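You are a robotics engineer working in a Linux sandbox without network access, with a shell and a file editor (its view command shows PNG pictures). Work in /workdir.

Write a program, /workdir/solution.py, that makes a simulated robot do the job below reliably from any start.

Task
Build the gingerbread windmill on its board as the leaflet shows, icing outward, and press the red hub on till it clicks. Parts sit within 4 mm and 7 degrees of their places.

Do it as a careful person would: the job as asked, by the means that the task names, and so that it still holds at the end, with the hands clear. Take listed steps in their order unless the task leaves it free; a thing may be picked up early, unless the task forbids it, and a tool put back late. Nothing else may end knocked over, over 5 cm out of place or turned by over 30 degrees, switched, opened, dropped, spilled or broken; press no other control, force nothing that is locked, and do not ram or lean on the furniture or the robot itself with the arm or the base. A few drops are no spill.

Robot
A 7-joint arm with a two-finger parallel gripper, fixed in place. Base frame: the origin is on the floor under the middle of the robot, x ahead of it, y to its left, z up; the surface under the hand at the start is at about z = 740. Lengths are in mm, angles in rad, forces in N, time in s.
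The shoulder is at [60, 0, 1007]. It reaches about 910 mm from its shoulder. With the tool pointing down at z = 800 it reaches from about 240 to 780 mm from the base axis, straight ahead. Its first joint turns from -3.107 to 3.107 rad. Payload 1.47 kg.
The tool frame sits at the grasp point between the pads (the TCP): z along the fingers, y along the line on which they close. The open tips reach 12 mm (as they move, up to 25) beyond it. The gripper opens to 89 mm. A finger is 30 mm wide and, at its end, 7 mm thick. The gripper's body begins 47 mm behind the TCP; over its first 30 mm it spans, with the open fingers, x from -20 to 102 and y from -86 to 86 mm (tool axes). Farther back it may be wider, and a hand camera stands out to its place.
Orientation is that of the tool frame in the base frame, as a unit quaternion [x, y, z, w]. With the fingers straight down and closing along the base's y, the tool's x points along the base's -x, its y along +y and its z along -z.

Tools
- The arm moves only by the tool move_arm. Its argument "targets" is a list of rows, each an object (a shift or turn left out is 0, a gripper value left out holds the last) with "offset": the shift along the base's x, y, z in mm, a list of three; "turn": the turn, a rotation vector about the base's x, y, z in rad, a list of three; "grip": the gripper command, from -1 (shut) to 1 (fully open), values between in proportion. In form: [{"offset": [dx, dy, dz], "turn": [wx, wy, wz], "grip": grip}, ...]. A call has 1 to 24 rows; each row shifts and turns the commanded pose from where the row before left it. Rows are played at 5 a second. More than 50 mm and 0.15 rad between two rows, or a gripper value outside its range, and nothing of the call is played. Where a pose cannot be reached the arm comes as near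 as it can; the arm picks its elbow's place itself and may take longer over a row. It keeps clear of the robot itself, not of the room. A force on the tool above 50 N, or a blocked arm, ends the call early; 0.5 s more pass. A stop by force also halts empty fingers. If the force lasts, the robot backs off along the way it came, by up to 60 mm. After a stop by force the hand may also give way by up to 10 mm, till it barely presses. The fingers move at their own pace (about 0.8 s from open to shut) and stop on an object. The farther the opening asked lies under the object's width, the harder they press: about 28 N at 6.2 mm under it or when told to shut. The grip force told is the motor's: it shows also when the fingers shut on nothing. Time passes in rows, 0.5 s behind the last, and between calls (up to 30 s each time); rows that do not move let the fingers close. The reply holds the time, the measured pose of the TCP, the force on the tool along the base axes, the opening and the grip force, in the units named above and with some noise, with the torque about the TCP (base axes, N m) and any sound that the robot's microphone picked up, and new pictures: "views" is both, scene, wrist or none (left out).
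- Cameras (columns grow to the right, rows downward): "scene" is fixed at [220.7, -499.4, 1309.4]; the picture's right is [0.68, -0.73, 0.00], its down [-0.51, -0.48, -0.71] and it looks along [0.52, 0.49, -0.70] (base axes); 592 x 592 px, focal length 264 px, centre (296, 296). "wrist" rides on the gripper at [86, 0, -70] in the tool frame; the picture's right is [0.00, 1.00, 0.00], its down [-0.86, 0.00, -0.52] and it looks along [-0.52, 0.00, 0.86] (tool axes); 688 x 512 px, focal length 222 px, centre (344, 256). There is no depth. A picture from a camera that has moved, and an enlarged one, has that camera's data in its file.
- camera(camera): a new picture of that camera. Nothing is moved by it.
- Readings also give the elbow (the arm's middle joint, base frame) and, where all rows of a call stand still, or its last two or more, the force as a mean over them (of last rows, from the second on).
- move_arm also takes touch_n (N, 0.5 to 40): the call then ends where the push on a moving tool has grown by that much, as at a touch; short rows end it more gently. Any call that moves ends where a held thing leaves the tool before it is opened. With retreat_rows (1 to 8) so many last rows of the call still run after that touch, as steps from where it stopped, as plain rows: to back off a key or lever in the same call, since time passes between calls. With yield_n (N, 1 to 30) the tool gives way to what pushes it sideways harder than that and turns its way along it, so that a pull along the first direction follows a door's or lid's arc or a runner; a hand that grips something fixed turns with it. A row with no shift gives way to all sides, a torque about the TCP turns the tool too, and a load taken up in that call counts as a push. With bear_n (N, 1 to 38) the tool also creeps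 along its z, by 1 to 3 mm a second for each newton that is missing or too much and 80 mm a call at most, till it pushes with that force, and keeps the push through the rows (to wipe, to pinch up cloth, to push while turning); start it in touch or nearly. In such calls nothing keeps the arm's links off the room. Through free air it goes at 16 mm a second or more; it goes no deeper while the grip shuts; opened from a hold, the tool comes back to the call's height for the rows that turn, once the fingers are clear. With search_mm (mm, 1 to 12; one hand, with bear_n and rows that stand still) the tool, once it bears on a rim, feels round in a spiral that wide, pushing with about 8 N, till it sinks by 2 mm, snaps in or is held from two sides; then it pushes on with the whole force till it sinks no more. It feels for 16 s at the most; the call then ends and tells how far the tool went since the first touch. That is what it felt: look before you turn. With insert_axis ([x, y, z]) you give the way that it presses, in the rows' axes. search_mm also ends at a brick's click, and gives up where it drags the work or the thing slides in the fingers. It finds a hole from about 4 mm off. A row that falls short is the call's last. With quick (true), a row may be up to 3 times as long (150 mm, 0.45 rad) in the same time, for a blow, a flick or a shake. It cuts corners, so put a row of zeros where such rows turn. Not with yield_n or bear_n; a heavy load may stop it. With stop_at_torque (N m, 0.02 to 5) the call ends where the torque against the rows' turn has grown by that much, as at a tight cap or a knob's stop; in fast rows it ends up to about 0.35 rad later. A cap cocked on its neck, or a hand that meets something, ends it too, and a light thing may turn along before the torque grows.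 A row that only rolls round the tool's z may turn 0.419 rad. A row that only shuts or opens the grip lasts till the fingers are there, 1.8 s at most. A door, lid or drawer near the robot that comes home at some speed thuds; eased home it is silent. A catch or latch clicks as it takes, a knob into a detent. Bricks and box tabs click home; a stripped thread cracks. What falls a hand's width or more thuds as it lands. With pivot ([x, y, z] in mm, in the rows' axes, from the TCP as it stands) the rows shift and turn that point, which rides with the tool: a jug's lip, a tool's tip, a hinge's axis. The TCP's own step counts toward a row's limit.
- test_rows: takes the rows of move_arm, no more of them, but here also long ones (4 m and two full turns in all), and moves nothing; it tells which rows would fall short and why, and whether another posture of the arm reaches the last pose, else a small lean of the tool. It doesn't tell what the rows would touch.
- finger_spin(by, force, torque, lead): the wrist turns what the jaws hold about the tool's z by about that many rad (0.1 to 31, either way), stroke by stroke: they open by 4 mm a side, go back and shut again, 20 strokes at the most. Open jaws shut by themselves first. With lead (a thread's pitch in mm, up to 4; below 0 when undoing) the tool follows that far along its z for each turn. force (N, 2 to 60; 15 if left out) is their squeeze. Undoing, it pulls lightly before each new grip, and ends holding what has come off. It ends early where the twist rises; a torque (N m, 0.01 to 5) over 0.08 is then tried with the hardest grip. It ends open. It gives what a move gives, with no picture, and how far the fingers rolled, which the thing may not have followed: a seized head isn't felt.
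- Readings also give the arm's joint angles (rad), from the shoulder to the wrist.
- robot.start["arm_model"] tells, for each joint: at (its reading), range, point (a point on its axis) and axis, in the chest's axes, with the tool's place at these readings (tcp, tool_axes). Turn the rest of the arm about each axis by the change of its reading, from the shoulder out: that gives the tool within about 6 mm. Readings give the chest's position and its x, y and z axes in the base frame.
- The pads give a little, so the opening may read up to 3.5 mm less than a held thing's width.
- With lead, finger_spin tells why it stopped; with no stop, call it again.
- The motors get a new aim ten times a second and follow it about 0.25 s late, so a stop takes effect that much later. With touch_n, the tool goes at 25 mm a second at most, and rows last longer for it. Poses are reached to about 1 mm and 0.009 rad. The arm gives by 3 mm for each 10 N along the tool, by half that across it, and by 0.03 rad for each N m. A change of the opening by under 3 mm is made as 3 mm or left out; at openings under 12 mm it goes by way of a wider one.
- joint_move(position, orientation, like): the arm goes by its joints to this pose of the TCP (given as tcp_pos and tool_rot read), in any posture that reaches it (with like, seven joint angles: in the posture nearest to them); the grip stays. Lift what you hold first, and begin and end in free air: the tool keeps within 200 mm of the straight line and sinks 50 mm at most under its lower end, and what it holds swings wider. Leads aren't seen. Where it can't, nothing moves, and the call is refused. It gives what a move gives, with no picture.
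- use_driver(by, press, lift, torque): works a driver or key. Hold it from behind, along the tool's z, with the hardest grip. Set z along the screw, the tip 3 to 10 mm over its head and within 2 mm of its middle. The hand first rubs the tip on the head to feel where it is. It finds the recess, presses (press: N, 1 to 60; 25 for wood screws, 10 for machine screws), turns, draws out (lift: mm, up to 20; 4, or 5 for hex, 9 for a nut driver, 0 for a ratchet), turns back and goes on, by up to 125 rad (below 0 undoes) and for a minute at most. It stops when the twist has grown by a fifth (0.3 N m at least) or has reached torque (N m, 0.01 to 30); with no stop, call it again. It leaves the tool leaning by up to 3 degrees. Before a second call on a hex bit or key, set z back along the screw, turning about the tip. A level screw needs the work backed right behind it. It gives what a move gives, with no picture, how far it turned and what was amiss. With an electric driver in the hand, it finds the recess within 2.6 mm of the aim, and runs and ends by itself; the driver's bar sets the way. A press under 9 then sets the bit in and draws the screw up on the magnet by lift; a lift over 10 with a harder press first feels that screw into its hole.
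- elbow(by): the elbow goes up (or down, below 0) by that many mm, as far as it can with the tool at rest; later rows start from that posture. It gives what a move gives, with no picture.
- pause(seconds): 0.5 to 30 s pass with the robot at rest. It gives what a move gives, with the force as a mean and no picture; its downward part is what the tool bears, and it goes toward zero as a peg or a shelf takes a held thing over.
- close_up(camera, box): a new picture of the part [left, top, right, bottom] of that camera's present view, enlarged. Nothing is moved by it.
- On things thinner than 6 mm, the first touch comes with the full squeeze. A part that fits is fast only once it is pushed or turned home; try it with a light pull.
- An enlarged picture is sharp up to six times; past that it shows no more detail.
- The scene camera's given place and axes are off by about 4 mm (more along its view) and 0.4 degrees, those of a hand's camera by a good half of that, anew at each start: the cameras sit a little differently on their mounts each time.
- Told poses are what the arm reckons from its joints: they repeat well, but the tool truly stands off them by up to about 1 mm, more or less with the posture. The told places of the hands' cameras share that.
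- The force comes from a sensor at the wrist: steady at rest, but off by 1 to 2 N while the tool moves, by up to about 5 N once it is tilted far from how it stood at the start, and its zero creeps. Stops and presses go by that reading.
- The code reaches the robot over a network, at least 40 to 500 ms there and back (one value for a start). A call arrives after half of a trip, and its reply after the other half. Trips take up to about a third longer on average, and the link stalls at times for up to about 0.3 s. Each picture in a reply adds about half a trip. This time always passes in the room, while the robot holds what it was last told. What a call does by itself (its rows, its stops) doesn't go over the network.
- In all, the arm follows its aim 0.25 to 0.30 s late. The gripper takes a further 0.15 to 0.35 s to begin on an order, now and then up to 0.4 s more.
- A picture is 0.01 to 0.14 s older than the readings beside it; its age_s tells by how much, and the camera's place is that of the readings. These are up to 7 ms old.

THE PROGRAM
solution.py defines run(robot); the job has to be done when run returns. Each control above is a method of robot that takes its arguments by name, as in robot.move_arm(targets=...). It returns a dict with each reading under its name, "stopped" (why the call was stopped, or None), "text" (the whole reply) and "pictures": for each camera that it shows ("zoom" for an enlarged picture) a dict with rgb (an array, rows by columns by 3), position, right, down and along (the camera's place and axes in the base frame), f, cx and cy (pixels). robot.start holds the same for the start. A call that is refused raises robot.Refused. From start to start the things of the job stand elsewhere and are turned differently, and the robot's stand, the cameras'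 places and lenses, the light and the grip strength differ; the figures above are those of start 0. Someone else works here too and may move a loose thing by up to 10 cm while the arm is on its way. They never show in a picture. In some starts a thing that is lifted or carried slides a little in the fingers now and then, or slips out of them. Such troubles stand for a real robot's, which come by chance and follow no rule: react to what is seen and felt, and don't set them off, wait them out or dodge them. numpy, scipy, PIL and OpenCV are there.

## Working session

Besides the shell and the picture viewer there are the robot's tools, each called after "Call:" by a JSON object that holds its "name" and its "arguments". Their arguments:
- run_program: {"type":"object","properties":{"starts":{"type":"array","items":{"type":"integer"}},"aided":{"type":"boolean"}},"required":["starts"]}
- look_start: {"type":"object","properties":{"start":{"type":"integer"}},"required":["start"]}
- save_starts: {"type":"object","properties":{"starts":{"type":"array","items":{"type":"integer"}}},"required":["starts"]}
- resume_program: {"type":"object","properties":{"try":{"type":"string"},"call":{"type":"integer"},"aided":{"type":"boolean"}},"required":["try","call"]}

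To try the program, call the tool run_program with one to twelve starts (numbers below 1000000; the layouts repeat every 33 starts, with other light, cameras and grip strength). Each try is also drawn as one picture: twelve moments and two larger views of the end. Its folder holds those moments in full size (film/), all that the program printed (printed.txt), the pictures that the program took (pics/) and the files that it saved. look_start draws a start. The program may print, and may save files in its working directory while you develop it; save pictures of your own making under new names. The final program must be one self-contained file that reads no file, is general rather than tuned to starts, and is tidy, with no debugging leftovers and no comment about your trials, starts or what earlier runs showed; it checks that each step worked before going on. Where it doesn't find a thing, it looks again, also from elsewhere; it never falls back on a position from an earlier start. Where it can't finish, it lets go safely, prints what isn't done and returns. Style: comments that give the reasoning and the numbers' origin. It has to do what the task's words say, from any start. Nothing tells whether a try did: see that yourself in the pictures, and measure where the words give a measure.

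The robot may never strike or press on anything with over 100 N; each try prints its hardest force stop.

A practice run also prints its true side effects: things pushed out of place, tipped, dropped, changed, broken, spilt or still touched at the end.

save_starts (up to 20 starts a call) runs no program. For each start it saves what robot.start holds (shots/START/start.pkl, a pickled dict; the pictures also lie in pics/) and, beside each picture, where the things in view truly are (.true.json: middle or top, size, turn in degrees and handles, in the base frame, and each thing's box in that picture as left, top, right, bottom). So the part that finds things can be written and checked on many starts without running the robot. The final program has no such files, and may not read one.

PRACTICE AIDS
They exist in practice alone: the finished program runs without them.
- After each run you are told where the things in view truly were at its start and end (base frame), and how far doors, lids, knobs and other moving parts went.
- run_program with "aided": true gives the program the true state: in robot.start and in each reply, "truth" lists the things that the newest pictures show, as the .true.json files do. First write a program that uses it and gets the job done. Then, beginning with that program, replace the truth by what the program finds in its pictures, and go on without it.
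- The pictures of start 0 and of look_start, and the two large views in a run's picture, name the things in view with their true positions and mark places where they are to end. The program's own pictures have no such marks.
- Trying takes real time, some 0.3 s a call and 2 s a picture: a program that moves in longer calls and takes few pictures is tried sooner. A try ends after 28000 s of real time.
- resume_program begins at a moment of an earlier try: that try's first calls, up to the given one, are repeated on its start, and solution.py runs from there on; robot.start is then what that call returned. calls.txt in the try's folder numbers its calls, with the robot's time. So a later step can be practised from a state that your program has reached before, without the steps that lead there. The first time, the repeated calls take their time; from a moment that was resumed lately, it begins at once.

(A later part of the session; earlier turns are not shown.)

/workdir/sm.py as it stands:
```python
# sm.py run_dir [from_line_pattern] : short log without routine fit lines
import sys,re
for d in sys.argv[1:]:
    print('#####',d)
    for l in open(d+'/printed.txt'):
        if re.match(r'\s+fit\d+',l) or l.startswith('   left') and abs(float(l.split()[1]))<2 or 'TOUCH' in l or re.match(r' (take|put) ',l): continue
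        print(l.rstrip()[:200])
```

```bash
cd /workdir; python3 sm.py runs/034_start6 runs/034_start10 runs/034_start13 | grep -v "BUILT\|^== \|sack" | awk '!s[$0]++' | cut -c1-170 | head -60;  python3 sm.py runs/034_start11 | grep -v BUILT | cut -c1-200; for s in 6 10 13; do grep -A5 "take sack" runs/034_start$s/printed.txt | head -12 | cut -c1-170; done
```

```text
##### runs/034_start6
   #293 move_arm keys {'heard': 'snap'}
Trying again: the fork is not seen where it was set down
 LOCATE fork near [ 498. -125.  789.] #417
Trying again: the fence may have slid in the fingers
 PRESENT
Trying again: the fence is not seen where it was set down
 LOCATE fence near [374.  82. 775.] #589
END call 897 t 1856.4

##### runs/034_start10
   #13 joint_move F [ 0.1 -3.6  3.2] open 88.8 None
   #14 joint_move F [ 2.2 -2.1 -0.2] open 88.8 None
   #18 joint_move F [ 1.9 -2.  -1.3] open 88.8 None
   #33 joint_move F [-1.9  1.1 -2.4] open 88.8 None
Trying again: the wall may have slid in the fingers
   left 11.4 open 23.6
   #270 joint_move F [-0.9 -5.1  2.2] open 6.8 None
   #271 move_arm F [-1.  -5.1  2.3] open 6.8 None
   #272 pause F [-0.9 -5.1  2.4] open 6.8 None
   #275 move_arm F [-1.  -4.9  2.1] open 6.8 None
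   #276 pause F [-1.  -4.8  2.3] open 6.8 None
   #279 move_arm F [-1.  -5.2  2. ] open 6.8 None
   #280 move_arm F [-0.8 -5.1  2.4] open 6.8 None
   #281 move_arm F [-1.  -5.   2.3] open 6.8 None
   #282 move_arm F [-1.  -4.7  2. ] open 6.8 None
   #283 move_arm F [-0.9 -4.7  2.1] open 6.8 None
   #284 move_arm F [-0.9 -4.5  3. ] open 16.8 None
   #285 move_arm F [-0.7 -5.   3. ] open 17.2 None
   #286 pause F [-0.7 -4.9  2.9] open 17.2 None
   #289 pause F [-0.8 -5.   3.1] open 17.2 None
   #290 move_arm F [-0.7 -5.   2.8] open 26.0 None
   #291 move_arm F [-0.9 -4.8  2.7] open 26.0 None
   #292 joint_move F [ 0.4 -2.2  2.7] open 26.0 None
   #332 move_arm F [-1.7  1.6 -2.6] open 23.6 None
   #333 pause F [-1.4  1.6 -2.6] open 23.6 None
   #337 pause F [-1.4  1.3 -2.4] open 23.6 None
   #340 move_arm F [-1.5  1.2 -2.5] open 23.6 None
   #341 move_arm F [-1.4  1.5 -2.6] open 23.6 None
   #343 move_arm F [-1.3  1.8 -2.2] open 23.6 None
   #344 move_arm F [-2.1  1.5 -2.6] open 23.6 None
   #345 move_arm F [-1.5  1.2 -2.8] open 33.6 None
   #346 move_arm F [-1.5  1.3 -2.3] open 33.6 None
   #347 pause F [-1.5  1.3 -2.5] open 33.6 None
   #350 move_arm F [-1.4  1.4 -2.4] open 65.6 None
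   #351 move_arm F [-1.6  1.2 -2.6] open 65.6 None
   #359 move_arm keys {'heard': 'snap'}
   #359 move_arm F [-1.6  1.   2.4] open 54.0 None
   #407 joint_move F [-1.6  1.1 -2.3] open 6.4 None
   #416 move_arm F [-1.4  1.5 -2.3] open 6.4 None
   #679 joint_move F [-3.2  0.6  0.9] open 38.4 None
   #680 move_arm F [-2.9  0.4  0.8] open 38.4 None
   #681 pause F [-3.1  0.7  1. ] open 38.4 None
   #683 move_arm F [-3.2  0.4  1. ] open 38.4 None
   #684 move_arm F [-3.4  0.3  0.8] open 25.6 None
   #686 move_arm F [-3.2  0.7  0.9] open 38.0 None
   #687 move_arm F [-2.9  0.6  0.7] open 38.0 None
   #721 joint_move F [-2.9  0.3  1.2] open 38.0 None
   #722 move_arm F [-2.9  0.4  0.8] open 38.0 None
   #723 pause F [-3.   0.5  0.9] open 38.0 None
##### runs/034_start11
== wall at call 53 t 124
   #65 joint_move keys {'heard': 'thud'}
   #65 joint_move F [ 0.3 -1.5  0.9] open 0.0 heard: thud | stopped: the held thing left the tool; the commanded pose is now the measured one
Trying again: the wall slipped out of the fingers
 LOCATE wall near [472. 291. 969.] #67
Giving up: a wall was not found
Not done: left wall not in its place, right wall not in its place, front gable not in its place, back gable not in its place, axle not in its place, sail not in its place, hub not in its place, left r
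END call 142 t 279.8
Trying again: the wall slipped out of the fingers
Giving up: a wall was not found
Not done: left wall not in its place, right wall not in its place, front gable not in its place, bac
END call 142 t 279.8

 take sack g 1.12 at [ 5.79  0.   38.01] depth 27 cost 0.18 tilt 39 q [ 0.72  0.17 -0.03  2.51 -0.25  1.13 -0.17]
  fit386 #628 sack[-0.9 -0.3 -0.5 0.1 0.2 0.2] | sup sack 0.91/155 c0.91 0.1s
   #631 move_arm F [0.5 0.4 0.6] open 25.5 stopped in row 21: TOUCH
Trying again: the fingers met something on their way to the sack
 LOCATE sack near [269. 108. 759.] #633
  fit387 #645 sack[-0.3 -0.8 0.0 -0.2 0.1 -0.2] | sup sack 0.77/562 c0.92 0.6s
--
 take sack g 1.12 at [ 5.79  0.   38.01] depth 27 cost 0.23 tilt 40 q [ 0.49  0.2  -0.    2.45 -0.02  1.18 -0.01]
  fit399 #651 sack[-0.8 -0.4 -0.3 -0.0 0.1 -0.1] | sup sack 0.87/155 c0.90 0.1s
   #654 move_arm F [0.6 0.6 1.2] open 24.8 stopped in row 20: TOUCH
Trying again: the fingers met something on their way to the sack
 LOCATE sack near [268. 108. 759.] #656
 take sack g 0.94 at [ 3.86  0.   35.72] depth 30 cost 0.03 tilt 40 q [0.77 0.67 0.09 1.71 0.45 1.31 0.63]
   #679 joint_move F [-3.2  0.6  0.9] open 38.4 None
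   #680 move_arm F [-2.9  0.4  0.8] open 38.4 None
   #681 pause F [-3.1  0.7  1. ] open 38.4 None
  fit366 #682 sack[-2.9 0.3 0.5 0.5 0.1 -0.8] | sup sack 0.83/155 c0.92 0.1s
   #683 move_arm F [-3.2  0.4  1. ] open 38.4 None
--
 take sack g 0.94 at [ 3.86  0.   35.72] depth 30 cost 0.04 tilt 39 q [0.77 0.65 0.09 1.73 0.46 1.29 0.62]
   #721 joint_move F [-2.9  0.3  1.2] open 38.0 None
   #722 move_arm F [-2.9  0.4  0.8] open 38.0 None
   #723 pause F [-3.   0.5  0.9] open 38.0 None
  fit387 #724 sack[-2.2 -0.3 0.1 0.2 0.2 -0.2] | sup sack 0.82/155 c0.88 0.1s
 take sack g 0.46 at [ 2.    0.   34.72] depth 30 cost 0.00 tilt 20 q [ 1.    0.68 -0.01  1.58 -0.03  1.23 -0.07]
  fit436 #697 sack[1.2 0.1 -0.2 0.1 0.0 -0.5] | sup sack 0.81/160 c0.91 0.1s
   #700 move_arm F [-0.4 -0.7  0.6] open 25.9 stopped in row 22: TOUCH
Trying again: the fingers met something on their way to the sack
 LOCATE sack near [350. 435. 768.] #702
  fit437 #713 sack[-1.5 -1.6 -0.1 -0.3 0.4 0.2] | sup sack 0.65/774 c0.94 0.4s
--
 take sack g 0.46 at [ 2.    0.   34.72] depth 30 cost 0.00 tilt 21 q [0.91 0.67 0.03 1.61 0.11 1.21 0.31]
  fit451 #719 sack[1.1 0.0 -0.1 0.2 -0.1 -0.0] | sup sack 0.82/160 c0.93 0.1s
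   #722 move_arm F [-0.2 -0.7  0.3] open 25.6 stopped in row 22: TOUCH
Trying again: the fingers met something on their way to the sack
 LOCATE sack near [349. 433. 768.] #724
```

```bash
cd /workdir; wc -l src/*.py; cat mk.py s4.py
```

```text
    83 src/a_math.py
    92 src/b_solid.py
    20 src/c_tint.py
   298 src/d_vision.py
   193 src/e_kit.py
   139 src/f_arm.py
   255 src/g_rig.py
   132 src/h_find.py
   148 src/i_grasp.py
   202 src/j_survey.py
    78 src/k_seats.py
   426 src/l_job.py
    20 src/m_run.py
  2086 total
# mk.py script.py [state.pkl] : build a development solution.py
import sys,glob,base64,zlib
s=''.join(open(f).read() for f in sorted(glob.glob('/workdir/src/[a-w]_*.py')))
st=base64.b64encode(zlib.compress(open(sys.argv[2],'rb').read())).decode() if len(sys.argv)>2 else ''
open('/workdir/solution.py','w').write(s+open('/workdir/devh.py').read()+'\nSTATE = %r\n'%st+open(sys.argv[1]).read())
def script(job, whole):
    whole()
```

```bash
cd /workdir; cat src/l_job.py
```

```text
# ------------------------------------------------------------------- the job

FIRM = spread((0.7, 0.3, 0.7), (0.4, 0.5, 0.4))     # how well a part's pose between the pads is known when taken
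SLID = spread((4, 0.5, 4), (0.6, 5, 0.6))           # and should it have slid between them


class Job:
    def __init__(self, robot):
        self.rig = Rig(robot)
        self.survey = Survey(self.rig)
        self.built = {}         # the part in each filled seat
        self.takes = collections.Counter()

    @property
    def board(self):
        return self.survey.board

    def seat_pose(self, seat):
        """Where a seat is now: the parts have some play, and the seat goes with those that it lies on."""
        if not seat.anchors:
            return (seat.tray or self.board).at() @ seat.pose
        drawn = np.vstack([apply(SEATS[a].pose, contacts(seat.name, a)) for a in seat.anchors])
        real = np.vstack([apply(self.built[a].at(), contacts(seat.name, a)) for a in seat.anchors])
        turn = Rotation.align_vectors(real - real.mean(0), drawn - drawn.mean(0))[0]
        return pose(real.mean(0), turn.as_rotvec()) @ shifted(seat.pose, -drawn.mean(0))

    def way_out(self, seat):
        return self.seat_pose(seat)[:3, :3] @ seat.pose[:3, :3].T @ unit(seat.out)

    def misfit(self, seat, part):
        """How far a part is off its place, as a share of the 4 mm and 7 degrees that are allowed."""
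        at, shares = inv(self.board.at()) @ part.at(), []
        for twin in twins(seat.kind):
            off = inv(seat.pose @ twin) @ at
            axis = AXES.get(seat.kind)
            angle = np.linalg.norm(turn_of(off)) if axis is None else np.arccos(min(off[axis, axis], 1))
            shares.append(max(np.linalg.norm(apply(off, part.solid.middle) - part.solid.middle) / 4, angle / (7 * DEG)))
        return min(shares)

    def rests(self, part):
        """Free places on the trays, where a part can wait to be taken in another way."""
        solid, others = part.solid, self.rig.cloud([part, self.board] + self.survey.trays)
        for tray, packing in zip(self.survey.trays, PACKING):
            for place, height in resting_places(packing, part.name):
                box = tray.at() @ place @ pose(solid.middle)
                if box_distance(box[None], (solid.high - solid.low)[None] / 2, others) > 5:
                    yield Seat("rest", part.name, place, height * EZ, [], tray)

    # Choosing what to do

    def pick_end(self, part, at=None):
        at, out = part.at() if at is None else at, 30 * EZ
        for seat in SEATS.values():     # a part that sits amiss comes out the way that it went in
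            depth = np.linalg.norm(seat.out)
            if seat.kind == part.name and gap(self.board.at() @ seat.pose, at)[0] < min(depth, 55) + 15:
                out = self.way_out(seat) * (depth + STANDOFF)
        turns = twins(part.name) if part.name in AXES else [np.eye(4)]
        return End(self.rig, [Berth(0, at @ turn, out) for turn in turns], [part])

    def drop_end(self, seat, part=None):
        at, out = self.seat_pose(seat), self.way_out(seat) * (np.linalg.norm(seat.out) + STANDOFF)
        offsets = [(0, twin) for twin in twins(seat.kind)] if seat.tray else releases(seat.kind)
        return End(self.rig, [Berth(cost, at @ offset, out, offset) for cost, offset in offsets], [part])

    def by_way_of_a_rest(self, part, pick, drop):
        """The first carry of two, with the cost of both."""
        first_grasps, options = grasps_of("hub ends" if part.name == "hub" else part.name), []
        middle = (pick.berths[0].pose + drop.berths[0].pose) / 2
        for rest in sorted(self.rests(part), key=lambda r: np.linalg.norm((self.seat_pose(r) - middle)[:3, 3])):
            second = plan(grasps_of(part.name), self.pick_end(part, self.seat_pose(rest)), drop)
            first = plan(first_grasps, pick, self.drop_end(rest, part)) if second.grasp else second
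            options.append((first.cost + second.cost, part, rest, first))
            if options[-1][0] < 2.5:
                break
        return min(options, key=lambda o: o[0], default=(np.inf,))

    def loose(self, kind):
        return [part for part in self.survey.parts if part.name == kind and part not in self.built.values()]

    def choose(self, seats):
        """The farther seat comes first, since the hand leans in from the robot's side; with it the part that
        leaves an easy second one. A part that lies amiss on the board goes before all, to its nearest seat."""
        seats = sorted(seats, key=lambda seat: -gap(self.seat_pose(seat), pose(self.rig.arm.shoulder))[0])
        kind = seats[0].kind
        parts = self.loose(kind)
        if amiss := [part for part in parts if part.parent is self.board][:1]:
            parts, seats = amiss, [min(seats, key=lambda seat: gap(self.seat_pose(seat), amiss[0].at())[0])]
        picks, drops = [self.pick_end(part) for part in parts], [self.drop_end(seat) for seat in seats]
        options = []
        for k, part in enumerate(parts):
            if kind == "hub" and abs(part.at()[2, 3] - TRAY_TOP - RESTING["hub"][0]) < 2:
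                continue        # the posts of its cradle leave only its two ends to the fingers
            first = plan(grasps_of(kind), picks[k], drops[0])
            second = plan(grasps_of(kind), picks[1 - k], drops[1]).cost if len(parts) == len(seats) == 2 else 0
            options.append((first.cost + min(second, 50), part, seats[0], first))
        if not any(np.isfinite(option[0]) for option in options):
            options = [self.by_way_of_a_rest(part, pick, drops[0]) for part, pick in zip(parts, picks)]
        best = min(options, key=lambda o: o[0], default=(np.inf,))
        if not np.isfinite(best[0]):
            raise Trouble(f"the arm has no way to bring the {seats[0].name} to its place")
        return best[1:]

    # Taking a part

    def aim_at(self, part):
        """Fit a part, and all else on its tray, from just above the grasp. Tells whether it was there."""
        rig, base = self.rig, part.parent
        middle = apply(part.at(), part.solid.middle)
        view = rig.picture(apply(part.at(), part.solid.corners) + 50 * np.sign(apply(part.at(), part.solid.corners) - middle))
        if base is None or part.name == "sack":
            upward = np.abs(part.at()[2, :3])
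            fit = rig.fit([view], [part], {part: spread(3 - 2.3 * upward, 0.5 + 3 * upward)})
        else:
            fit = rig.fit([view], self.survey.riders(base),
                          {base: spread((2, 2, 1), (0.1, 0.1, 0.4)), part: spread((0.7, 0.4, 0.2), (0.2, 0.1, 0.4))})
        return fit.shows(part)

    def reach_round(self, grasp, goal):
        rig = self.rig
        rig.glide((goal @ pose(-EZ * (grasp.depth + 3)), 6))
        through = rig.glide((goal @ pose(-EZ * 3), 3), (goal, 1.5), touch_n=3.5)
        if through:
            rig.jaws(0)
        return through

    def wedge(self, sack, goal):
        """Marzipan keeps a dent from 7 N on, and closing jaws can strike harder than that.

        So they are set 2.5 mm too narrow above the sack and slid down over its round shoulder. That takes
        3 N, and holds the sack with 1.5 N. One that has got away before is taken more tightly.
        """
        rig = self.rig
        rig.glide((shifted(goal, 27 * EZ), 6))
        rig.jaws(max(25.5 - 0.7 * self.takes[sack], 24))
        self.takes[sack] += 1
        return rig.glide((goal, 1), touch_n=6)

    def take(self, part, grasp, stance):
        rig = self.rig
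        part.place = part.place @ inv(part.at()) @ stance.berth.pose
        rig.jaws(grasp.width + PLAY)
        rig.travel(backed(part.at() @ grasp.pose, grasp), stance.q)
        if not self.aim_at(part):
            raise Trouble(f"the {part.name} is not where it was seen")
        goal = part.at() @ grasp.pose
        if not (self.wedge(part, goal) if part.name == "sack" else self.reach_round(grasp, goal)):
            self.back_off(grasp)
            raise Trouble(f"the fingers met something on their way to the {part.name}")
        # The pads centre and square the part; what is left of the miss lies in their plane.
        miss = twist(inv(rig.tool) @ goal) * (1, 0, 1, 0, 1, 0)
        if not grasp.width - 5 < rig.opening < grasp.width + 1.5:
            self.back_off(grasp)
            raise Trouble(f"the jaws have missed the {part.name}")
        rig.hold.place = pose(EZ * (reach_of_tips(grasp.width) - 8))
        part.place, part.parent = inv(rig.hold.place) @ pose(miss[:3], miss[3:]) @ inv(grasp.pose), rig.hold
        rig.held, rig.held_opening = part, rig.opening
        if not rig.glide((shifted(rig.tool, stance.berth.out), 4), touch_n=8):
            rig.glide((goal, 4), touch_n=3)
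            self.back_off(grasp)
            raise Trouble(f"the {part.name} does not come out")

    def back_off(self, grasp):
        """Let go of what is held, and draw the fingers back from round it."""
        if self.rig.held:
            self.rig.let_go()
        self.rig.jaws(grasp.width + PLAY)
        self.rig.glide((backed(self.rig.tool, grasp), 5))

    # Setting it down

    def observe(self, seat, part, play=0.6, whole=False, bold=False):
        """Fit a part, held or set down, and all round its seat. Tells whether the part was made out.

        Each camera shows the part and the seat in one picture, so the arm's own errors drop out.
        """
        rig, base = self.rig, seat.tray or self.board
        both = np.vstack([apply(at, part.solid.corners) for at in (part.at(rig.tool), self.seat_pose(seat))])
        area = np.vstack([both + way for way in np.r_[np.eye(3), -np.eye(3)] * 35])
        views = [rig.picture(None if whole else area), rig.picture(area, rig.scene)]
        if whole and not self.survey.board_stays(views[0]):
            raise Moved("the board is not where it was")
        others = [t for t in rig.things if t.parent is base and t is not part]
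        free = {base: spread((1.2, 1.2, 0.7), (0.1, 0.1, 0.3)), rig.scene: spread(1, 0.05)}
        if not seat.tray:
            anchors = [self.built[a] for a in seat.anchors]
            free.update({t: spread((play, play, 0.2), 0.7 * play) if t in anchors else spread(0.3, 0.25) for t in others})
        mover = rig.hold if part is rig.held else part
        before = {body: body.place for body in [mover, *free]}
        fit = rig.fit(views, [part, base] + others, {**free, mover: FIRM if part is rig.held else spread(1, 1)})
        if not seat.tray and fit.support[base] < 0.4:
            for body, place in before.items():
                body.place = place
            raise Moved("the board is not where it was")
        return self.cast_about(views, part, mover, before[mover], fit, bold)

    def cast_about(self, views, part, mover, expected, fit, bold):
        """Try poses farther off, which have to explain clearly more of the contour than the fit at hand.

        The icing repeats every 11 to 13 mm, so a held part is tried at every 8 mm that it may have slid down.
        Seen only edge-on, a part fits anywhere along the line of sight; such a pose is a reason to look
        again, and is believed only if `bold`.
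        """
        rig, near, best = self.rig, mover.place, mover.place
        doubt, guesses = spread(4, 5), [(0, 0)]
        if part is rig.held:
            doubt, guesses = SLID, [(slid, 0) for slid in (0, 8, 16, 24)] + [(0, a) for a in (20, -20, 45, -45, 70, -70)]
        down = unit(-mover.at(rig.tool)[2, :3] * (1, 0, 1) + 1e-3 * EZ)
        for slid, swung in guesses:
            if (slid and fit.support[part] > 0.85) or (swung and fit.support[part] > 0.55):
                break
            mover.place = expected @ pose(down * slid, EY * swung * DEG)
            for _ in range(2):
                wide = rig.fit(views, [part], {mover: doubt})
            if wide.merit(part) > fit.merit(part) + 5 + 0.02 * fit.length[part]:
                fit, best = wide, mover.place
        found, sure = fit.support[part] > 0.45, bold or fit.spread[mover][:3].max() < 0.8
        mover.place = (best if sure else near) if found else expected
        return found and (sure or gap(near, best)[0] < 2)

    def present(self, seat):
        """Hold the part up over its seat, turned so that the scene camera sees much of it, and fit it there."""
        rig, part = self.rig, self.rig.held
        over = shifted(rig.tool, self.seat_pose(seat)[:3, 3] - part.at(rig.tool)[:3, 3])
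        inward = unit((rig.arm.shoulder - over[:3, 3]) * (1, 1, 0))
        tools = np.array([shifted(over, EZ * lift + inward * near) @ pose(turn=over[2, :3] * turn * DEG)
                          for lift, near in ((70, 0), (130, 0), (200, 0), (130, 100), (200, 200))
                          for turn in (0, 30, -30, 60, -60, 90, -90)])
        q, strain = rig.arm.postures(tools)
        shown = np.array([rig.shown(T, p) if np.isfinite(s) and rig.free([T], 25) else 0
                          for T, p, s in zip(tools, q, strain)])
        rig.visit(tools[[k for k in np.argsort(-shown) if shown[k] > 0.6 * shown.max()]], 25)
        if not self.observe(seat, part, bold=True) and rig.grip < 0.6:
            raise Dropped(f"the {rig.let_go().name} is no longer in the fingers")

    def advance(self, goal, way, start):
        """Bring the held part along a way to a goal, from `start` mm before it. Tells how far it falls short.

        A push from above is borne by the board; one from the side tips the house at some 2 N.
        """
        rig, part = self.rig, self.rig.held
        touch, end = (3, -1) if way[2] > 0.5 else (1.5, 0.3)
        ahead = part.solid.cloud @ goal[:3, :3].T @ way
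        tip = part.solid.cloud[ahead < ahead.min() + 1].mean(0)
        stages, stalled = [*np.linspace(start, 2, 2 + int(start / 20)), end], np.inf
        while stages:
            # The arm leaves small turns undone, so each stage steers the part's leading end and not the tool.
            miss = apply(goal, tip) + way * stages[0] - apply(part.at(rig.tool), tip)
            through = rig.glide((shifted(rig.tool, miss), 1.5 if stages[1:] else 0.7), touch_n=touch)
            left = (apply(part.at(rig.tool), tip) - apply(goal, tip)) @ way
            if through:
                stages.pop(0)
            elif left < 1.5 or left > stalled - 1:
                break
            else:
                stalled = left
        return left

    def insert(self, seat, grasp, stance, wary):
        """One attempt at bringing the held part into a seat. Tells whether it got there."""
        rig, part = self.rig, self.rig.held

        def check(whole=False):
            seen = self.observe(seat, part, whole=whole)
            slid = np.linalg.norm(apply(part.at(grasp.pose), part.solid.corners) - part.solid.corners, axis=1).max()
            if slid > 5 or (wary and not seen):
                raise Slid(f"the {part.name} may have slid in the fingers")

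        rig.travel(shifted(stance.berth.pose, stance.berth.out) @ grasp.pose, stance.q, lambda: check(not seat.tray))
        check()
        goal, way = self.seat_pose(seat) @ stance.berth.tag, self.way_out(seat)
        depth = np.linalg.norm(seat.out)
        before = shifted(goal, way * (depth + 6)) @ inv(part.at(np.eye(4)))
        rig.glide((before, 3))
        if self.advance(goal, way, depth + 2) < 2:
            return True
        rig.glide((shifted(before, way * (STANDOFF - 6)), 3))
        return False

    def reconsider(self, seats, grasp):
        """The first of the seats that the part can go into the way it is held now, with that grasp and a stance."""
        part = self.rig.held
        body = apply(part.at(np.eye(4)), part.solid.cloud)
        top = body[np.abs(body[:, 0]) < 20, 2].min(initial=0)
        grasp = grasp._replace(pose=inv(part.at(np.eye(4))), depth=reach_of_tips(grasp.width) - top)
        for seat in seats:
            drop = self.drop_end(seat, part)
            drop.reach([grasp])
            if drop.stance(grasp).berth:
                return seat, grasp, drop.stance(grasp)
        raise Trouble(f"the {part.name} sits too badly in the fingers to be set down")

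    def put(self, seat, grasp, stance):
        """Set the held part into a seat; if it will not go in, into a rest, to be taken anew."""
        part = self.rig.held
        for attempt in range(8):
            try:
                if attempt:
                    self.present(seat)
                    seat, grasp, stance = self.reconsider([seat] * (attempt != 4) + [*self.rests(part)], grasp)
                if self.insert(seat, grasp, stance, wary=attempt == 0):
                    break
            except Moved:
                self.survey.follow_board()
            except (NoWay, Slid) as trouble:
                print(f"Trying again: {trouble}")
        else:
            raise Trouble(f"the {part.name} does not go into any place")
        self.back_off(grasp)
        base = seat.tray or self.board
        part.place, part.parent = inv(base.at()) @ self.seat_pose(seat), base
        if not self.observe(seat, part) or not (seat.tray or self.misfit(seat, part) < 1):
            raise Trouble(f"the {part.name} is not seen where it was set down")

    def press_hub(self):
        """The house stands loose and tips at some 2 N, so the jaws pinch hub and front gable together instead.

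        The tips stop 1 mm above the axle, where the front finger still has 5 mm of the hub's face.
        """
        rig = self.rig
        axle, hub, gable = (self.built[name] for name in ("axle", "hub", "front gable"))
        seat = SEATS["hub"]._replace(anchors=["axle", "sail"] + GABLES)

        def astride(height, side):
            front, back = apply(hub.at(), -16 * EY), apply(gable.at(), (0, HALF, RIDGE))
            ends = apply(inv(axle.at()), [front, back])[:, 1]
            across = np.cross(axle.at()[:3, 1], EZ) * side
            return frame(apply(axle.at(), EY * ends.mean()) + EZ * (height + reach_of_tips(54)), across, -EZ)

        for _ in range(4):
            rig.jaws(56 + PLAY)
            if not rig.visit([astride(45, side) for side in (1, -1)], margin=3):
                raise Trouble("the arm cannot get over the hub")
            side = min((1, -1), key=lambda s: gap(rig.tool, astride(45, s))[1])
            try:
                self.observe(seat, hub)
                rig.glide((astride(36, side), 4))
                if rig.glide((astride(6, side), 3), touch_n=3):
                    rig.jaws(0)
                rig.jaws(56 + PLAY)
                rig.glide((astride(45, side), 5))
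                self.observe(seat, hub, play=1.2)
            except Moved:
                self.survey.follow_board()
            if self.clicked():
                return
        raise Trouble("the hub has not clicked")

    def clicked(self):
        return any("snap" in sound or "click" in sound for sound in self.rig.sounds)

    # The whole job

    def carry(self, seats):
        """Bring one part toward one of the seats. Whatever goes wrong, the part is found again and its pose known."""
        rig = self.rig
        part, seat, way = self.choose(seats)
        rested = part.at()
        try:
            self.take(part, way.grasp, way.pick)
            self.put(seat, way.grasp, way.drop)
        except Trouble as trouble:
            if rig.held:
                raise
            print(f"Trying again: {trouble}")
            if isinstance(trouble, Dropped):
                self.back_off(way.grasp)
            if isinstance(trouble, Moved):
                self.survey.follow_board()
            last, part.place, part.parent = part.at(), rested, None
            self.survey.locate(part, apply(last, part.solid.middle), [rested, last, self.seat_pose(seat)])
        for seat in seats:
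            if self.misfit(seat, part) < 1:
                self.built[seat.name] = part

    def gather_sacks(self, count):
        """The sacks stand or lie anywhere and were seen from afar at best, so each gets a close look."""
        while len(self.loose("sack")) < count:
            self.survey.add(Body("sack", SOLIDS["sack"], pose(self.board.at()[:3, 3] - 100 * EZ)))
        for sack in self.loose("sack"):
            self.survey.locate(sack, sack.at()[:3, 3])

    def build(self):
        for step in STEPS:
            for attempt in itertools.count():
                seats = [seat for seat in step if seat.name not in self.built]
                if not seats:
                    break
                if attempt == 6 * len(step):
                    raise Trouble(f"the {seats[0].name} does not stay in its place")
                if attempt == 0 and seats[0].kind == "sack":
                    self.gather_sacks(len(seats))
                self.carry(seats)
            if step[0].kind == "hub" and not self.clicked():
                self.press_hub()

    def inspect(self):
        """A last look from all sides. Tells which parts are off their places, and frees those that can be set anew."""
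        rig, board, amiss = self.rig, self.board, []
        views = self.survey.look_round(board.at()[:3, 3], 170)
        if not self.survey.board_stays(views[0]):
            self.survey.follow_board()
            views = self.survey.look_round(board.at()[:3, 3], 170)
        rig.fit(views, self.survey.riders(board), {board: spread((2, 2, 1), (0.1, 0.1, 0.5)), rig.scene: spread(1, 0.05)})
        for name, part in list(self.built.items()):
            fit = rig.fit(views, [part], {part: spread(1, 1)})
            gone = fit.length[part] > 100 and fit.support[part] < 0.3 and fit.cover[part] < 0.5
            if gone or self.misfit(SEATS[name], part) > 1:
                amiss.append(name)
                if part.name in ("stick", "point", "fence", "sack"):    # nothing rests on these
                    self.survey.locate(part, apply(part.at(), part.solid.middle), [part.at()])
                    if self.misfit(SEATS[name], part) > 1:
                        del self.built[name]
        return amiss

    def withdraw(self):
        """Lower what is still held onto a tray till it touches, let go, and take the hand up out of the way."""
        rig = self.rig
        if part := rig.held:
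            middle = apply(part.at(rig.tool), part.solid.middle)
            rig.visit([shifted(rig.tool, apply(tray.at(), (x, 0, height)) - middle)
                       for height in (150, 220) for tray in self.survey.trays for x in (-100, 0, 100)])
            rig.glide((shifted(rig.tool, -400 * EZ), 5), touch_n=2)
            rig.let_go()
            rig.jaws(rig.opening + 2 * PLAY)
        rig.follow(rig.perches(rig.tool, rig.q, rig.cloud()[::3])[1:4])
```

```bash
cd /workdir; cat src/a_math.py src/b_solid.py src/e_kit.py src/m_run.py
```

```text
import collections
import contextlib
import functools
import itertools

import cv2
import numpy as np
from scipy.spatial import cKDTree
from scipy.spatial.transform import Rotation

# ------------------------------------------------------------------ geometry
# Poses are 4 x 4 matrices; lengths are in mm and angles in rad.

EX, EY, EZ = np.eye(3)
DEG = np.pi / 180


def unit(v):
    v = np.asarray(v, float)
    return v / np.linalg.norm(v, axis=-1, keepdims=True)


def pose(at=(0, 0, 0), turn=(0, 0, 0)):
    """A pose from a place and a rotation vector."""
    T = np.eye(4)
    T[:3, :3] = Rotation.from_rotvec(np.array(turn, float)).as_matrix()
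    T[:3, 3] = at
    return T


def frame(at, x, z):
    """A pose with the given z axis, and its x axis as near to x as can be."""
    z = unit(z)
    x = unit(np.asarray(x, float) - z * np.dot(x, z))
    T = np.eye(4)
    T[:3] = np.column_stack([x, np.cross(z, x), z, at])
    return T


def inv(T):
    out = np.eye(4)
    out[:3, :3] = T[:3, :3].T
    out[:3, 3] = -T[:3, :3].T @ T[:3, 3]
    return out


def apply(T, points):
    return np.asarray(points, float) @ T[:3, :3].T + T[:3, 3]


def shifted(T, by):
    """The pose moved by a vector of the frame that it is given in."""
    return pose(by) @ T


def turn_of(T):
    return Rotation.from_matrix(T[:3, :3]).as_rotvec()


def twist(T):
    """Shift and rotation vector of a (small) pose, as six numbers."""
    return np.r_[T[:3, 3], turn_of(T)]


def gap(A, B):
    """Distance and angle between two poses."""
    d = twist(inv(A) @ B)
    return np.linalg.norm(d[:3]), np.linalg.norm(d[3:])


def between(A, B, share):
    """The pose that lies a share of the straight way from A to B."""
    d = twist(inv(A) @ B) * share
    return A @ pose(d[:3], d[3:])


def heading(v):
    return np.arctan2(v[1], v[0])


def level(angle):
    return np.array([np.cos(angle), np.sin(angle), 0.0])


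# -------------------------------------------------------------------- solids

UPRIGHT = frame((0, 0, 0), EX, -EY)     # draws in x and z, with depth toward -y
FLAT = np.eye(4)                        # draws in x and y, with depth upward


class Solid:
    """Faces (to tell what hides what) and edges (to be found in pictures)."""

    def __init__(self):
        self.faces = []     # (loops, normal, stuff)
        self.edges = []     # (from, to, normal, other normal, stuff, sharp, decor)

    def prism(self, loops, place, low, high, stuff, decor=False):
        """An outline with holes, drawn out along z of `place`. Of decor only the contour counts."""
        up = place[:3, 2]
        bottoms, tops = [], []
        for k, loop in enumerate(loops):
            loop = np.array(loop, float)
            after = np.roll(loop, -1, 0)
            if (np.sum(loop[:, 0] * after[:, 1] - loop[:, 1] * after[:, 0]) > 0) != (k == 0):
                loop = loop[::-1]
            a, b = (apply(place, np.c_[loop, np.full(len(loop), z)]) for z in (low, high))
            bottoms.append(a)
            tops.append(b)
            out = unit(np.cross(np.roll(a, -1, 0) - a, up))
            for i in range(len(loop)):
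                j = (i + 1) % len(loop)
                sharp = not decor and out[i] @ out[j] < 0.95
                self.edges += [(a[i], a[j], out[i], -up, stuff, not decor, decor),
                               (b[i], b[j], out[i], up, stuff, not decor, decor),
                               (a[j], b[j], out[i], out[j], stuff, sharp, decor)]
                if not decor:
                    self.faces.append(([np.array([a[i], a[j], b[j], b[i]])], out[i], stuff))
        if not decor:
            self.faces.append((bottoms, -up, stuff))
        if "piping" not in stuff:
            self.faces.append((tops, up, stuff))
        return self

    def box(self, x, y, z, stuff, place=FLAT):
        return self.prism([[(x[0], y[0]), (x[1], y[0]), (x[1], y[1]), (x[0], y[1])]], place, *z, stuff)

    def lathe(self, profile, place, stuff, sides=28):
        """A turned body; the profile lists (radius, z) with the stuff to its left."""
        angles = np.arange(sides + 1) * 2 * np.pi / sides
        ring = np.c_[np.cos(angles), np.sin(angles), 0 * angles]
        mid = unit(ring[1:] + ring[:-1])
        points = [apply(place, ring * r + EZ * z) for r, z in profile]
        normals = [unit(mid * (z1 - z0) - EZ * (r1 - r0)) @ place[:3, :3].T
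                   for (r0, z0), (r1, z1) in zip(profile, profile[1:])]
        for k, n in enumerate(normals):
            a, b = points[k], points[k + 1]
            if profile[k][1] == profile[k + 1][1]:
                self.faces.append(([a, b], n[0], stuff))
            for i in range(sides):
                if profile[k][1] != profile[k + 1][1]:
                    self.faces.append(([np.array([a[i], a[i + 1], b[i + 1], b[i]])], n[i], stuff))
                    self.edges.append((a[i], b[i], n[i], n[i - 1], stuff, False, False))
                if profile[k][0] > 0:
                    before = normals[k - 1][i]
                    self.edges.append((a[i], a[i + 1], n[i], before, stuff, n[i] @ before < 0.5, False))
        return self

    def done(self):
        a, b, n, m, stuff, sharp, decor = zip(*self.edges)
        self.a, self.b, self.n, self.m = (np.array(v) for v in (a, b, n, m))
        self.stuff = np.array([STUFFS.index(s) for s in stuff])
        self.sharp, self.decor = np.array(sharp), np.array(decor)
        self.normals = np.array([normal for _, normal, _ in self.faces])
        self.anchors = np.array([loops[0][0] for loops, _, _ in self.faces])
        self.low, self.high = self.a.min(0), self.a.max(0)
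        self.middle = (self.low + self.high) / 2
        self.corners = np.array(list(itertools.product(*zip(self.low, self.high))))
        return self

    def cloud(self):
        """Points all over the surface: 2 mm apart on edges, 6 mm (or a 30th of the size) on faces."""
        count = np.ceil(np.linalg.norm(self.b - self.a, axis=1) / 2).astype(int)
        points = [np.linspace(a, b, n + 1) for a, b, n in zip(self.a[self.sharp], self.b[self.sharp], count[self.sharp])]
        for loops, normal, _ in self.faces:
            T = frame(loops[0][0], np.cross(normal, (0.1, 0.2, 1)), normal)
            flat = [apply(inv(T), loop)[:, :2].astype(np.float32) for loop in loops]
            step = max(6, np.ptp(flat[0], axis=0).max() / 30)
            grid = itertools.product(*(np.arange(a, b, step) for a, b in zip(flat[0].min(0), flat[0].max(0))))
            inside = [(x, y, 0) for x, y in grid if sum(cv2.pointPolygonTest(f, (x, y), False) > 0 for f in flat) == 1]
            points += [loops[0], apply(T, np.reshape(inside, (-1, 3)))]
        points = np.vstack(points)
        return points[np.unique(np.round(points / 1.5), axis=0, return_index=True)[1]]


# ------------------------------------------------------------------- the kit
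# Sizes were measured on the kit's parts, to about 0.2 mm. A biscuit has its x along its
# width and its z upward from its foot, and its iced face looks toward -y.

HALF = 3.5          # half a biscuit's thickness
SLOT = 4.25         # half a slot's width; its mouth is 2 mm wider a side over the last 4 mm
RIDGE = 118.4       # height of the gables' axle holes
COLLAR, STUB, PIN = 20.75, 29.6, 40.8       # where these end, from the collar's rear face


def mirrored(half):
    return list(half) + [(-x, z) for x, z in reversed(half) if x]


def square(half, z=0):
    return mirrored([(half, z - half), (half, z + half)])


def biscuit(*loops):
    return Solid().prism(loops, UPRIGHT, -HALF, HALF, "bread")


def coat(solid, loop, stuff, height=0.3, sides=(1, -1)):
    for side in sides:
        solid.prism([loop], UPRIGHT, *sorted((side * HALF, side * (HALF + height))), stuff, decor=True)


def pipe(solid, points, sides=(1,), stuff="white piping", width=1.5, overrun=0.7):
    """Piped icing along a line of points, 0.9 mm high."""
    points = np.array(points, float)
        along = unit(b - a)
        a, b, across = a - along * overrun, b + along * overrun, along[::-1] * (-1, 1) * width / 2
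        coat(solid, [a - across, b - across, b + across, a + across], stuff, 0.9, sides)


def window(solid, z):
    for k in (-11, 0, 11):
        pipe(solid, [(k, z - 11), (k, z + 11)])
        pipe(solid, [(-11, z + k), (11, z + k)])


def slot(x, mouth, root):
    """Outline of a slot, from its mouth at the greater x to its mouth at the lesser x."""
    throat = mouth + 4 * np.sign(root - mouth)
    side = [(SLOT + 2, mouth), (SLOT, throat), (SLOT, root)]
    return [(x + dx, z) for dx, z in mirrored(side)]


def make_wall():
    solid = biscuit(mirrored([(55, 0), (55, 100)] + slot(36, 100, 49)))
    window(solid, 35)
    window(solid, 72)
    for z, side in itertools.product(range(16, 90, 12), (1, -1)):
        pipe(solid, [(44 * side, z), (52 * side, z)])
    return solid


def make_gable():
    side = [(55, 0), (55, 86), (66.4, 99.5), (61.7, 104.2), (56.2, 98.2), (4.5, 150)]
    solid = biscuit(mirrored(slot(34, 0, 50.5)[::-1] + side), square(6, RIDGE))
    window(solid, 76)
    pipe(solid, [(14, 4)] + [level(a)[:2] * 14 + (0, 34) for a in np.linspace(0, np.pi, 9)] + [(-14, 4)])
    for x in (5, -5):
        pipe(solid, [(x, 4), (x, 43)])
    return solid


def make_roof():
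    solid = biscuit(mirrored([(50, 0), (50, 74)]))
    for x, side in itertools.product(range(-60, 61, 20), (1, -1)):
        pipe(solid, [(side * (x + z), 37 + z) for z in (max(-31, -44 - x), min(31, 44 - x))], overrun=0)
    return solid


def make_tree(forked):
    side = [(30, 0), (30, 10), (22, 30), (27, 30), (16, 52), (20, 52)]
    half = side + [(11, 72)] + slot(0, 72, 37.4)[:3] if forked else slot(0, 0, 38.5)[2::-1] + side + [(0, 92)]
    outline = np.array(mirrored(half), float)
    solid = biscuit(outline)
    inward = unit(np.roll(outline, -1, 0) - outline)[:, ::-1] * (-1, 1)
    before = np.roll(inward, 1, 0)
    coat(solid, outline + 1.4 * (inward + before) / (1 + np.sum(inward * before, 1))[:, None], "green")
    for (z, x, low), sign in itertools.product(((20, 25, 12), (28, 20, 20), (42, 21, 34), (63, 15, 55)), (1, -1)):
        pipe(solid, [(8 * sign, z), (x * sign, low)], (1, -1), width=1.3, overrun=0)
    return solid


def make_fence():
    solid = biscuit(mirrored([(33, 0), (33, 36), (27, 43), (21, 36), (21, 26), (15, 26), (15, 36), (9, 43),
                              (3, 36), (3, 26)]))
    for line in [[(x, 11), (x, 36)] for x in (-27, -9, 9, 27)] + [[(-30, 20.3), (30, 20.3)]]:
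        pipe(solid, line, (1, -1), overrun=0)
    return solid


def make_sail():
    """The sail cross has its origin in its hole, and stands as an X."""
    turns = [pose(turn=EZ * a)[:2, :2].T for a in np.pi / 4 + np.arange(4) * np.pi / 2]
    arm = np.array(mirrored([(7, 11.4), (7, 24), (14, 28), (14, 90)]))
    solid = biscuit(np.vstack([arm @ turn for turn in turns]), square(6))
    for turn in turns:
        coat(solid, np.array(mirrored([(12, 31), (12, 88)])) @ turn, "icing")
        for line in [[(0, 16), (0, 87)]] + [[(-11, r), (11, r)] for r in (40, 53, 66, 79)]:
            pipe(solid, np.array(line) @ turn, (1, -1), "red piping", width=1.3, overrun=0)
    return solid


def make_axle():
    """The axle has its origin on the collar's rear face; its tail runs along +y."""
    solid, root = Solid(), np.sqrt(2)
    for profile in ([(0, -86), (2.8, -86), (5, -82.3), (5, 0)], [(5, COLLAR), (5, STUB - 2), (3.9, STUB), (0, STUB)]):
        solid.lathe([(r * root, z) for r, z in profile], UPRIGHT @ pose(turn=EZ * np.pi / 4), "black", 4)
    solid.lathe([(0, 0), (12, 0), (12, COLLAR), (0, COLLAR)], UPRIGHT, "yellow")
    return solid.lathe([(3.9, STUB), (3.9, PIN - 1), (2.9, PIN), (0, PIN)], UPRIGHT, "black", 16)


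def make_hub():
    """The hub has its origin in the mouth of its hole, which opens toward +y."""
    return Solid().lathe([(0, 10), (4.6, 10), (4.6, 0), (12, 0), (12, 14.8), (10.8, 16), (0, 16)], UPRIGHT, "red")


def make_stick():
    solid = Solid()
    ends = [-50] + [18 * k + side for k in range(-2, 3) for side in (-4, 4)] + [50]
    for k, (a, b) in enumerate(zip(ends, ends[1:])):
        solid.lathe([(0, a), (8, a), (8, b), (0, b)], UPRIGHT, "red" if k % 2 else "icing", 20)
    return solid


def make_sack():
    profile = [(0, 0), (12.7, 0), (14.1, 3.2), (14.1, 20), (10.9, 27), (7.4, 30.3), (6.9, 33), (9.6, 38), (0, 38)]
    return Solid().lathe(profile, FLAT, "sack", 20).lathe([(0, 30.3), (7.6, 30.3), (7.6, 33.2), (0, 33.2)], FLAT, "red", 20)


def make_board():
    """The board has its origin in the middle of its top; the sacks' rings lie toward -y, its front."""
    solid = Solid().box((-150, 150), (-110, 110), (-13, -3.2), "black").box((-146, 146), (-106, 106), (-3.2, 0), "icing")

    def rails(x, y, angle, half_length, apart):
        for way in (angle, angle + np.pi):
            section = [(apart, 0), (apart + 4, 0), (apart + 4, 7), (apart + 1.75, 7), (apart, 4.4)]
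            solid.prism([section], frame((x, y, 0), level(way + np.pi / 2), level(way)), -half_length, half_length, "rail")

    for side in (1, -1):
        for x, y, angle, pieces, half_length, stops in ((34, 30, np.pi / 2, [0], 24, 55.8),
                                                       (108, 45, 0, [-17, 17], 9, 30.8), (103, -75, 0, [0], 28, 33.8)):
            rails(side * x, y, angle + np.pi / 2, 6, stops)
            for along in pieces:
                rails(side * x + along, y, angle, half_length, 4.15)
        solid.lathe([(15.4, 0), (18.6, 0), (18.6, 4.75), (15.4, 4.75), (15.4, 0)], pose((side * 30, -82, 0)), "rail")
    return solid


SOLIDS = {name: solid.done() for name, solid in dict(
    wall=make_wall(), gable=make_gable(), roof=make_roof(), fork=make_tree(True), point=make_tree(False),
    fence=make_fence(), sail=make_sail(), axle=make_axle(), hub=make_hub(), stick=make_stick(), sack=make_sack(),
    board=make_board()).items()}

AXES = dict(hub=1, stick=1, sack=2)     # the round parts, and which of their own axes they are round about

# How the kit is packed: what each of its two trays holds, and where from the middle of the tray's top.
PACKING = (
    dict(gable=(-87.5, 127), sail=(78, 127), wall=(-74.5, 42), roof=(75.5, 42), fork=(-99.5, -43), point=(0.5, -43),
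         fence=(100.5, -43)),
    dict(gable=(79.5, 127), wall=(-75.5, 127), roof=(79.5, 42), fork=(-70.5, 42), point=(99.5, -43), fence=(89.5, -123),
         hub=(17.5, -114.5), stick=(-42, -72), axle=(-112, -95.5)))
# Height and pitch of a part's origin in its rack; the axle's heavy collar tips it.
RESTING = dict(sail=(73.5, 0), hub=(16.3, 0), stick=(12.2, 0), axle=(15, 8.8 * DEG))
# Biscuits stand in grooves (half length, height), round parts lie in two cradles (their y, half gap, height).
GROOVES = dict(wall=(52, 17), gable=(52, 17), roof=(47, 17), sail=(70, 17), fork=(27, 12), point=(27, 12), fence=(30, 12))
CRADLES = dict(hub=((-12.9, -2.9), 12.5, 16), stick=((-35, 35), 8.4, 12), axle=((15, 60), 5.5, 17))


def make_tray(packing):
    solid = Solid().box((-145, 145), (-156, 156), (-8, 0), "wood")
    for kind, (x, y) in packing.items():
        if kind in GROOVES:
            half, height = GROOVES[kind]
            for rail in ((-9, -SLOT), (SLOT, 9)):
                solid.box((-half, half), rail, (0, height), "wood", pose((x, y, 0)))
        else:
            places, inner, height = CRADLES[kind]
            for along in places:
                outline = mirrored([(inner + 2.8, 0), (inner + 2.8, height), (inner, height), (inner, 4)])
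                solid.prism([outline], pose((x, y + along, 0)) @ UPRIGHT, -3, 3, "wood")
    return solid.done()


TRAYS = [make_tray(packing) for packing in PACKING]
# The leaflet has its origin under the middle of its lower edge, and leans back toward +y.
LEAFLET = Solid().box((-207, 207), (0, 2), (0, 293), "paper", pose(turn=-28.5 * DEG * EX)).done()


def run(robot):
    job, amiss = Job(robot), []
    try:
        job.survey.begin()
        for _ in range(3):
            job.build()
            amiss = job.inspect()
            if len(job.built) == len(SEATS):
                break
    except (Trouble, robot.Refused) as trouble:
        print(f"Giving up: {trouble}")
    try:
        job.withdraw()
    except (Trouble, robot.Refused) as trouble:
        print(f"The hand could not be taken clear: {trouble}")
    undone = [f"{name} not in its place" for name in SEATS if name in amiss or name not in job.built]
    undone += [] if job.clicked() else ["hub not clicked on"]
    print("Not done: " + ", ".join(undone) if undone else "The windmill is built, and the hub has clicked.")
```

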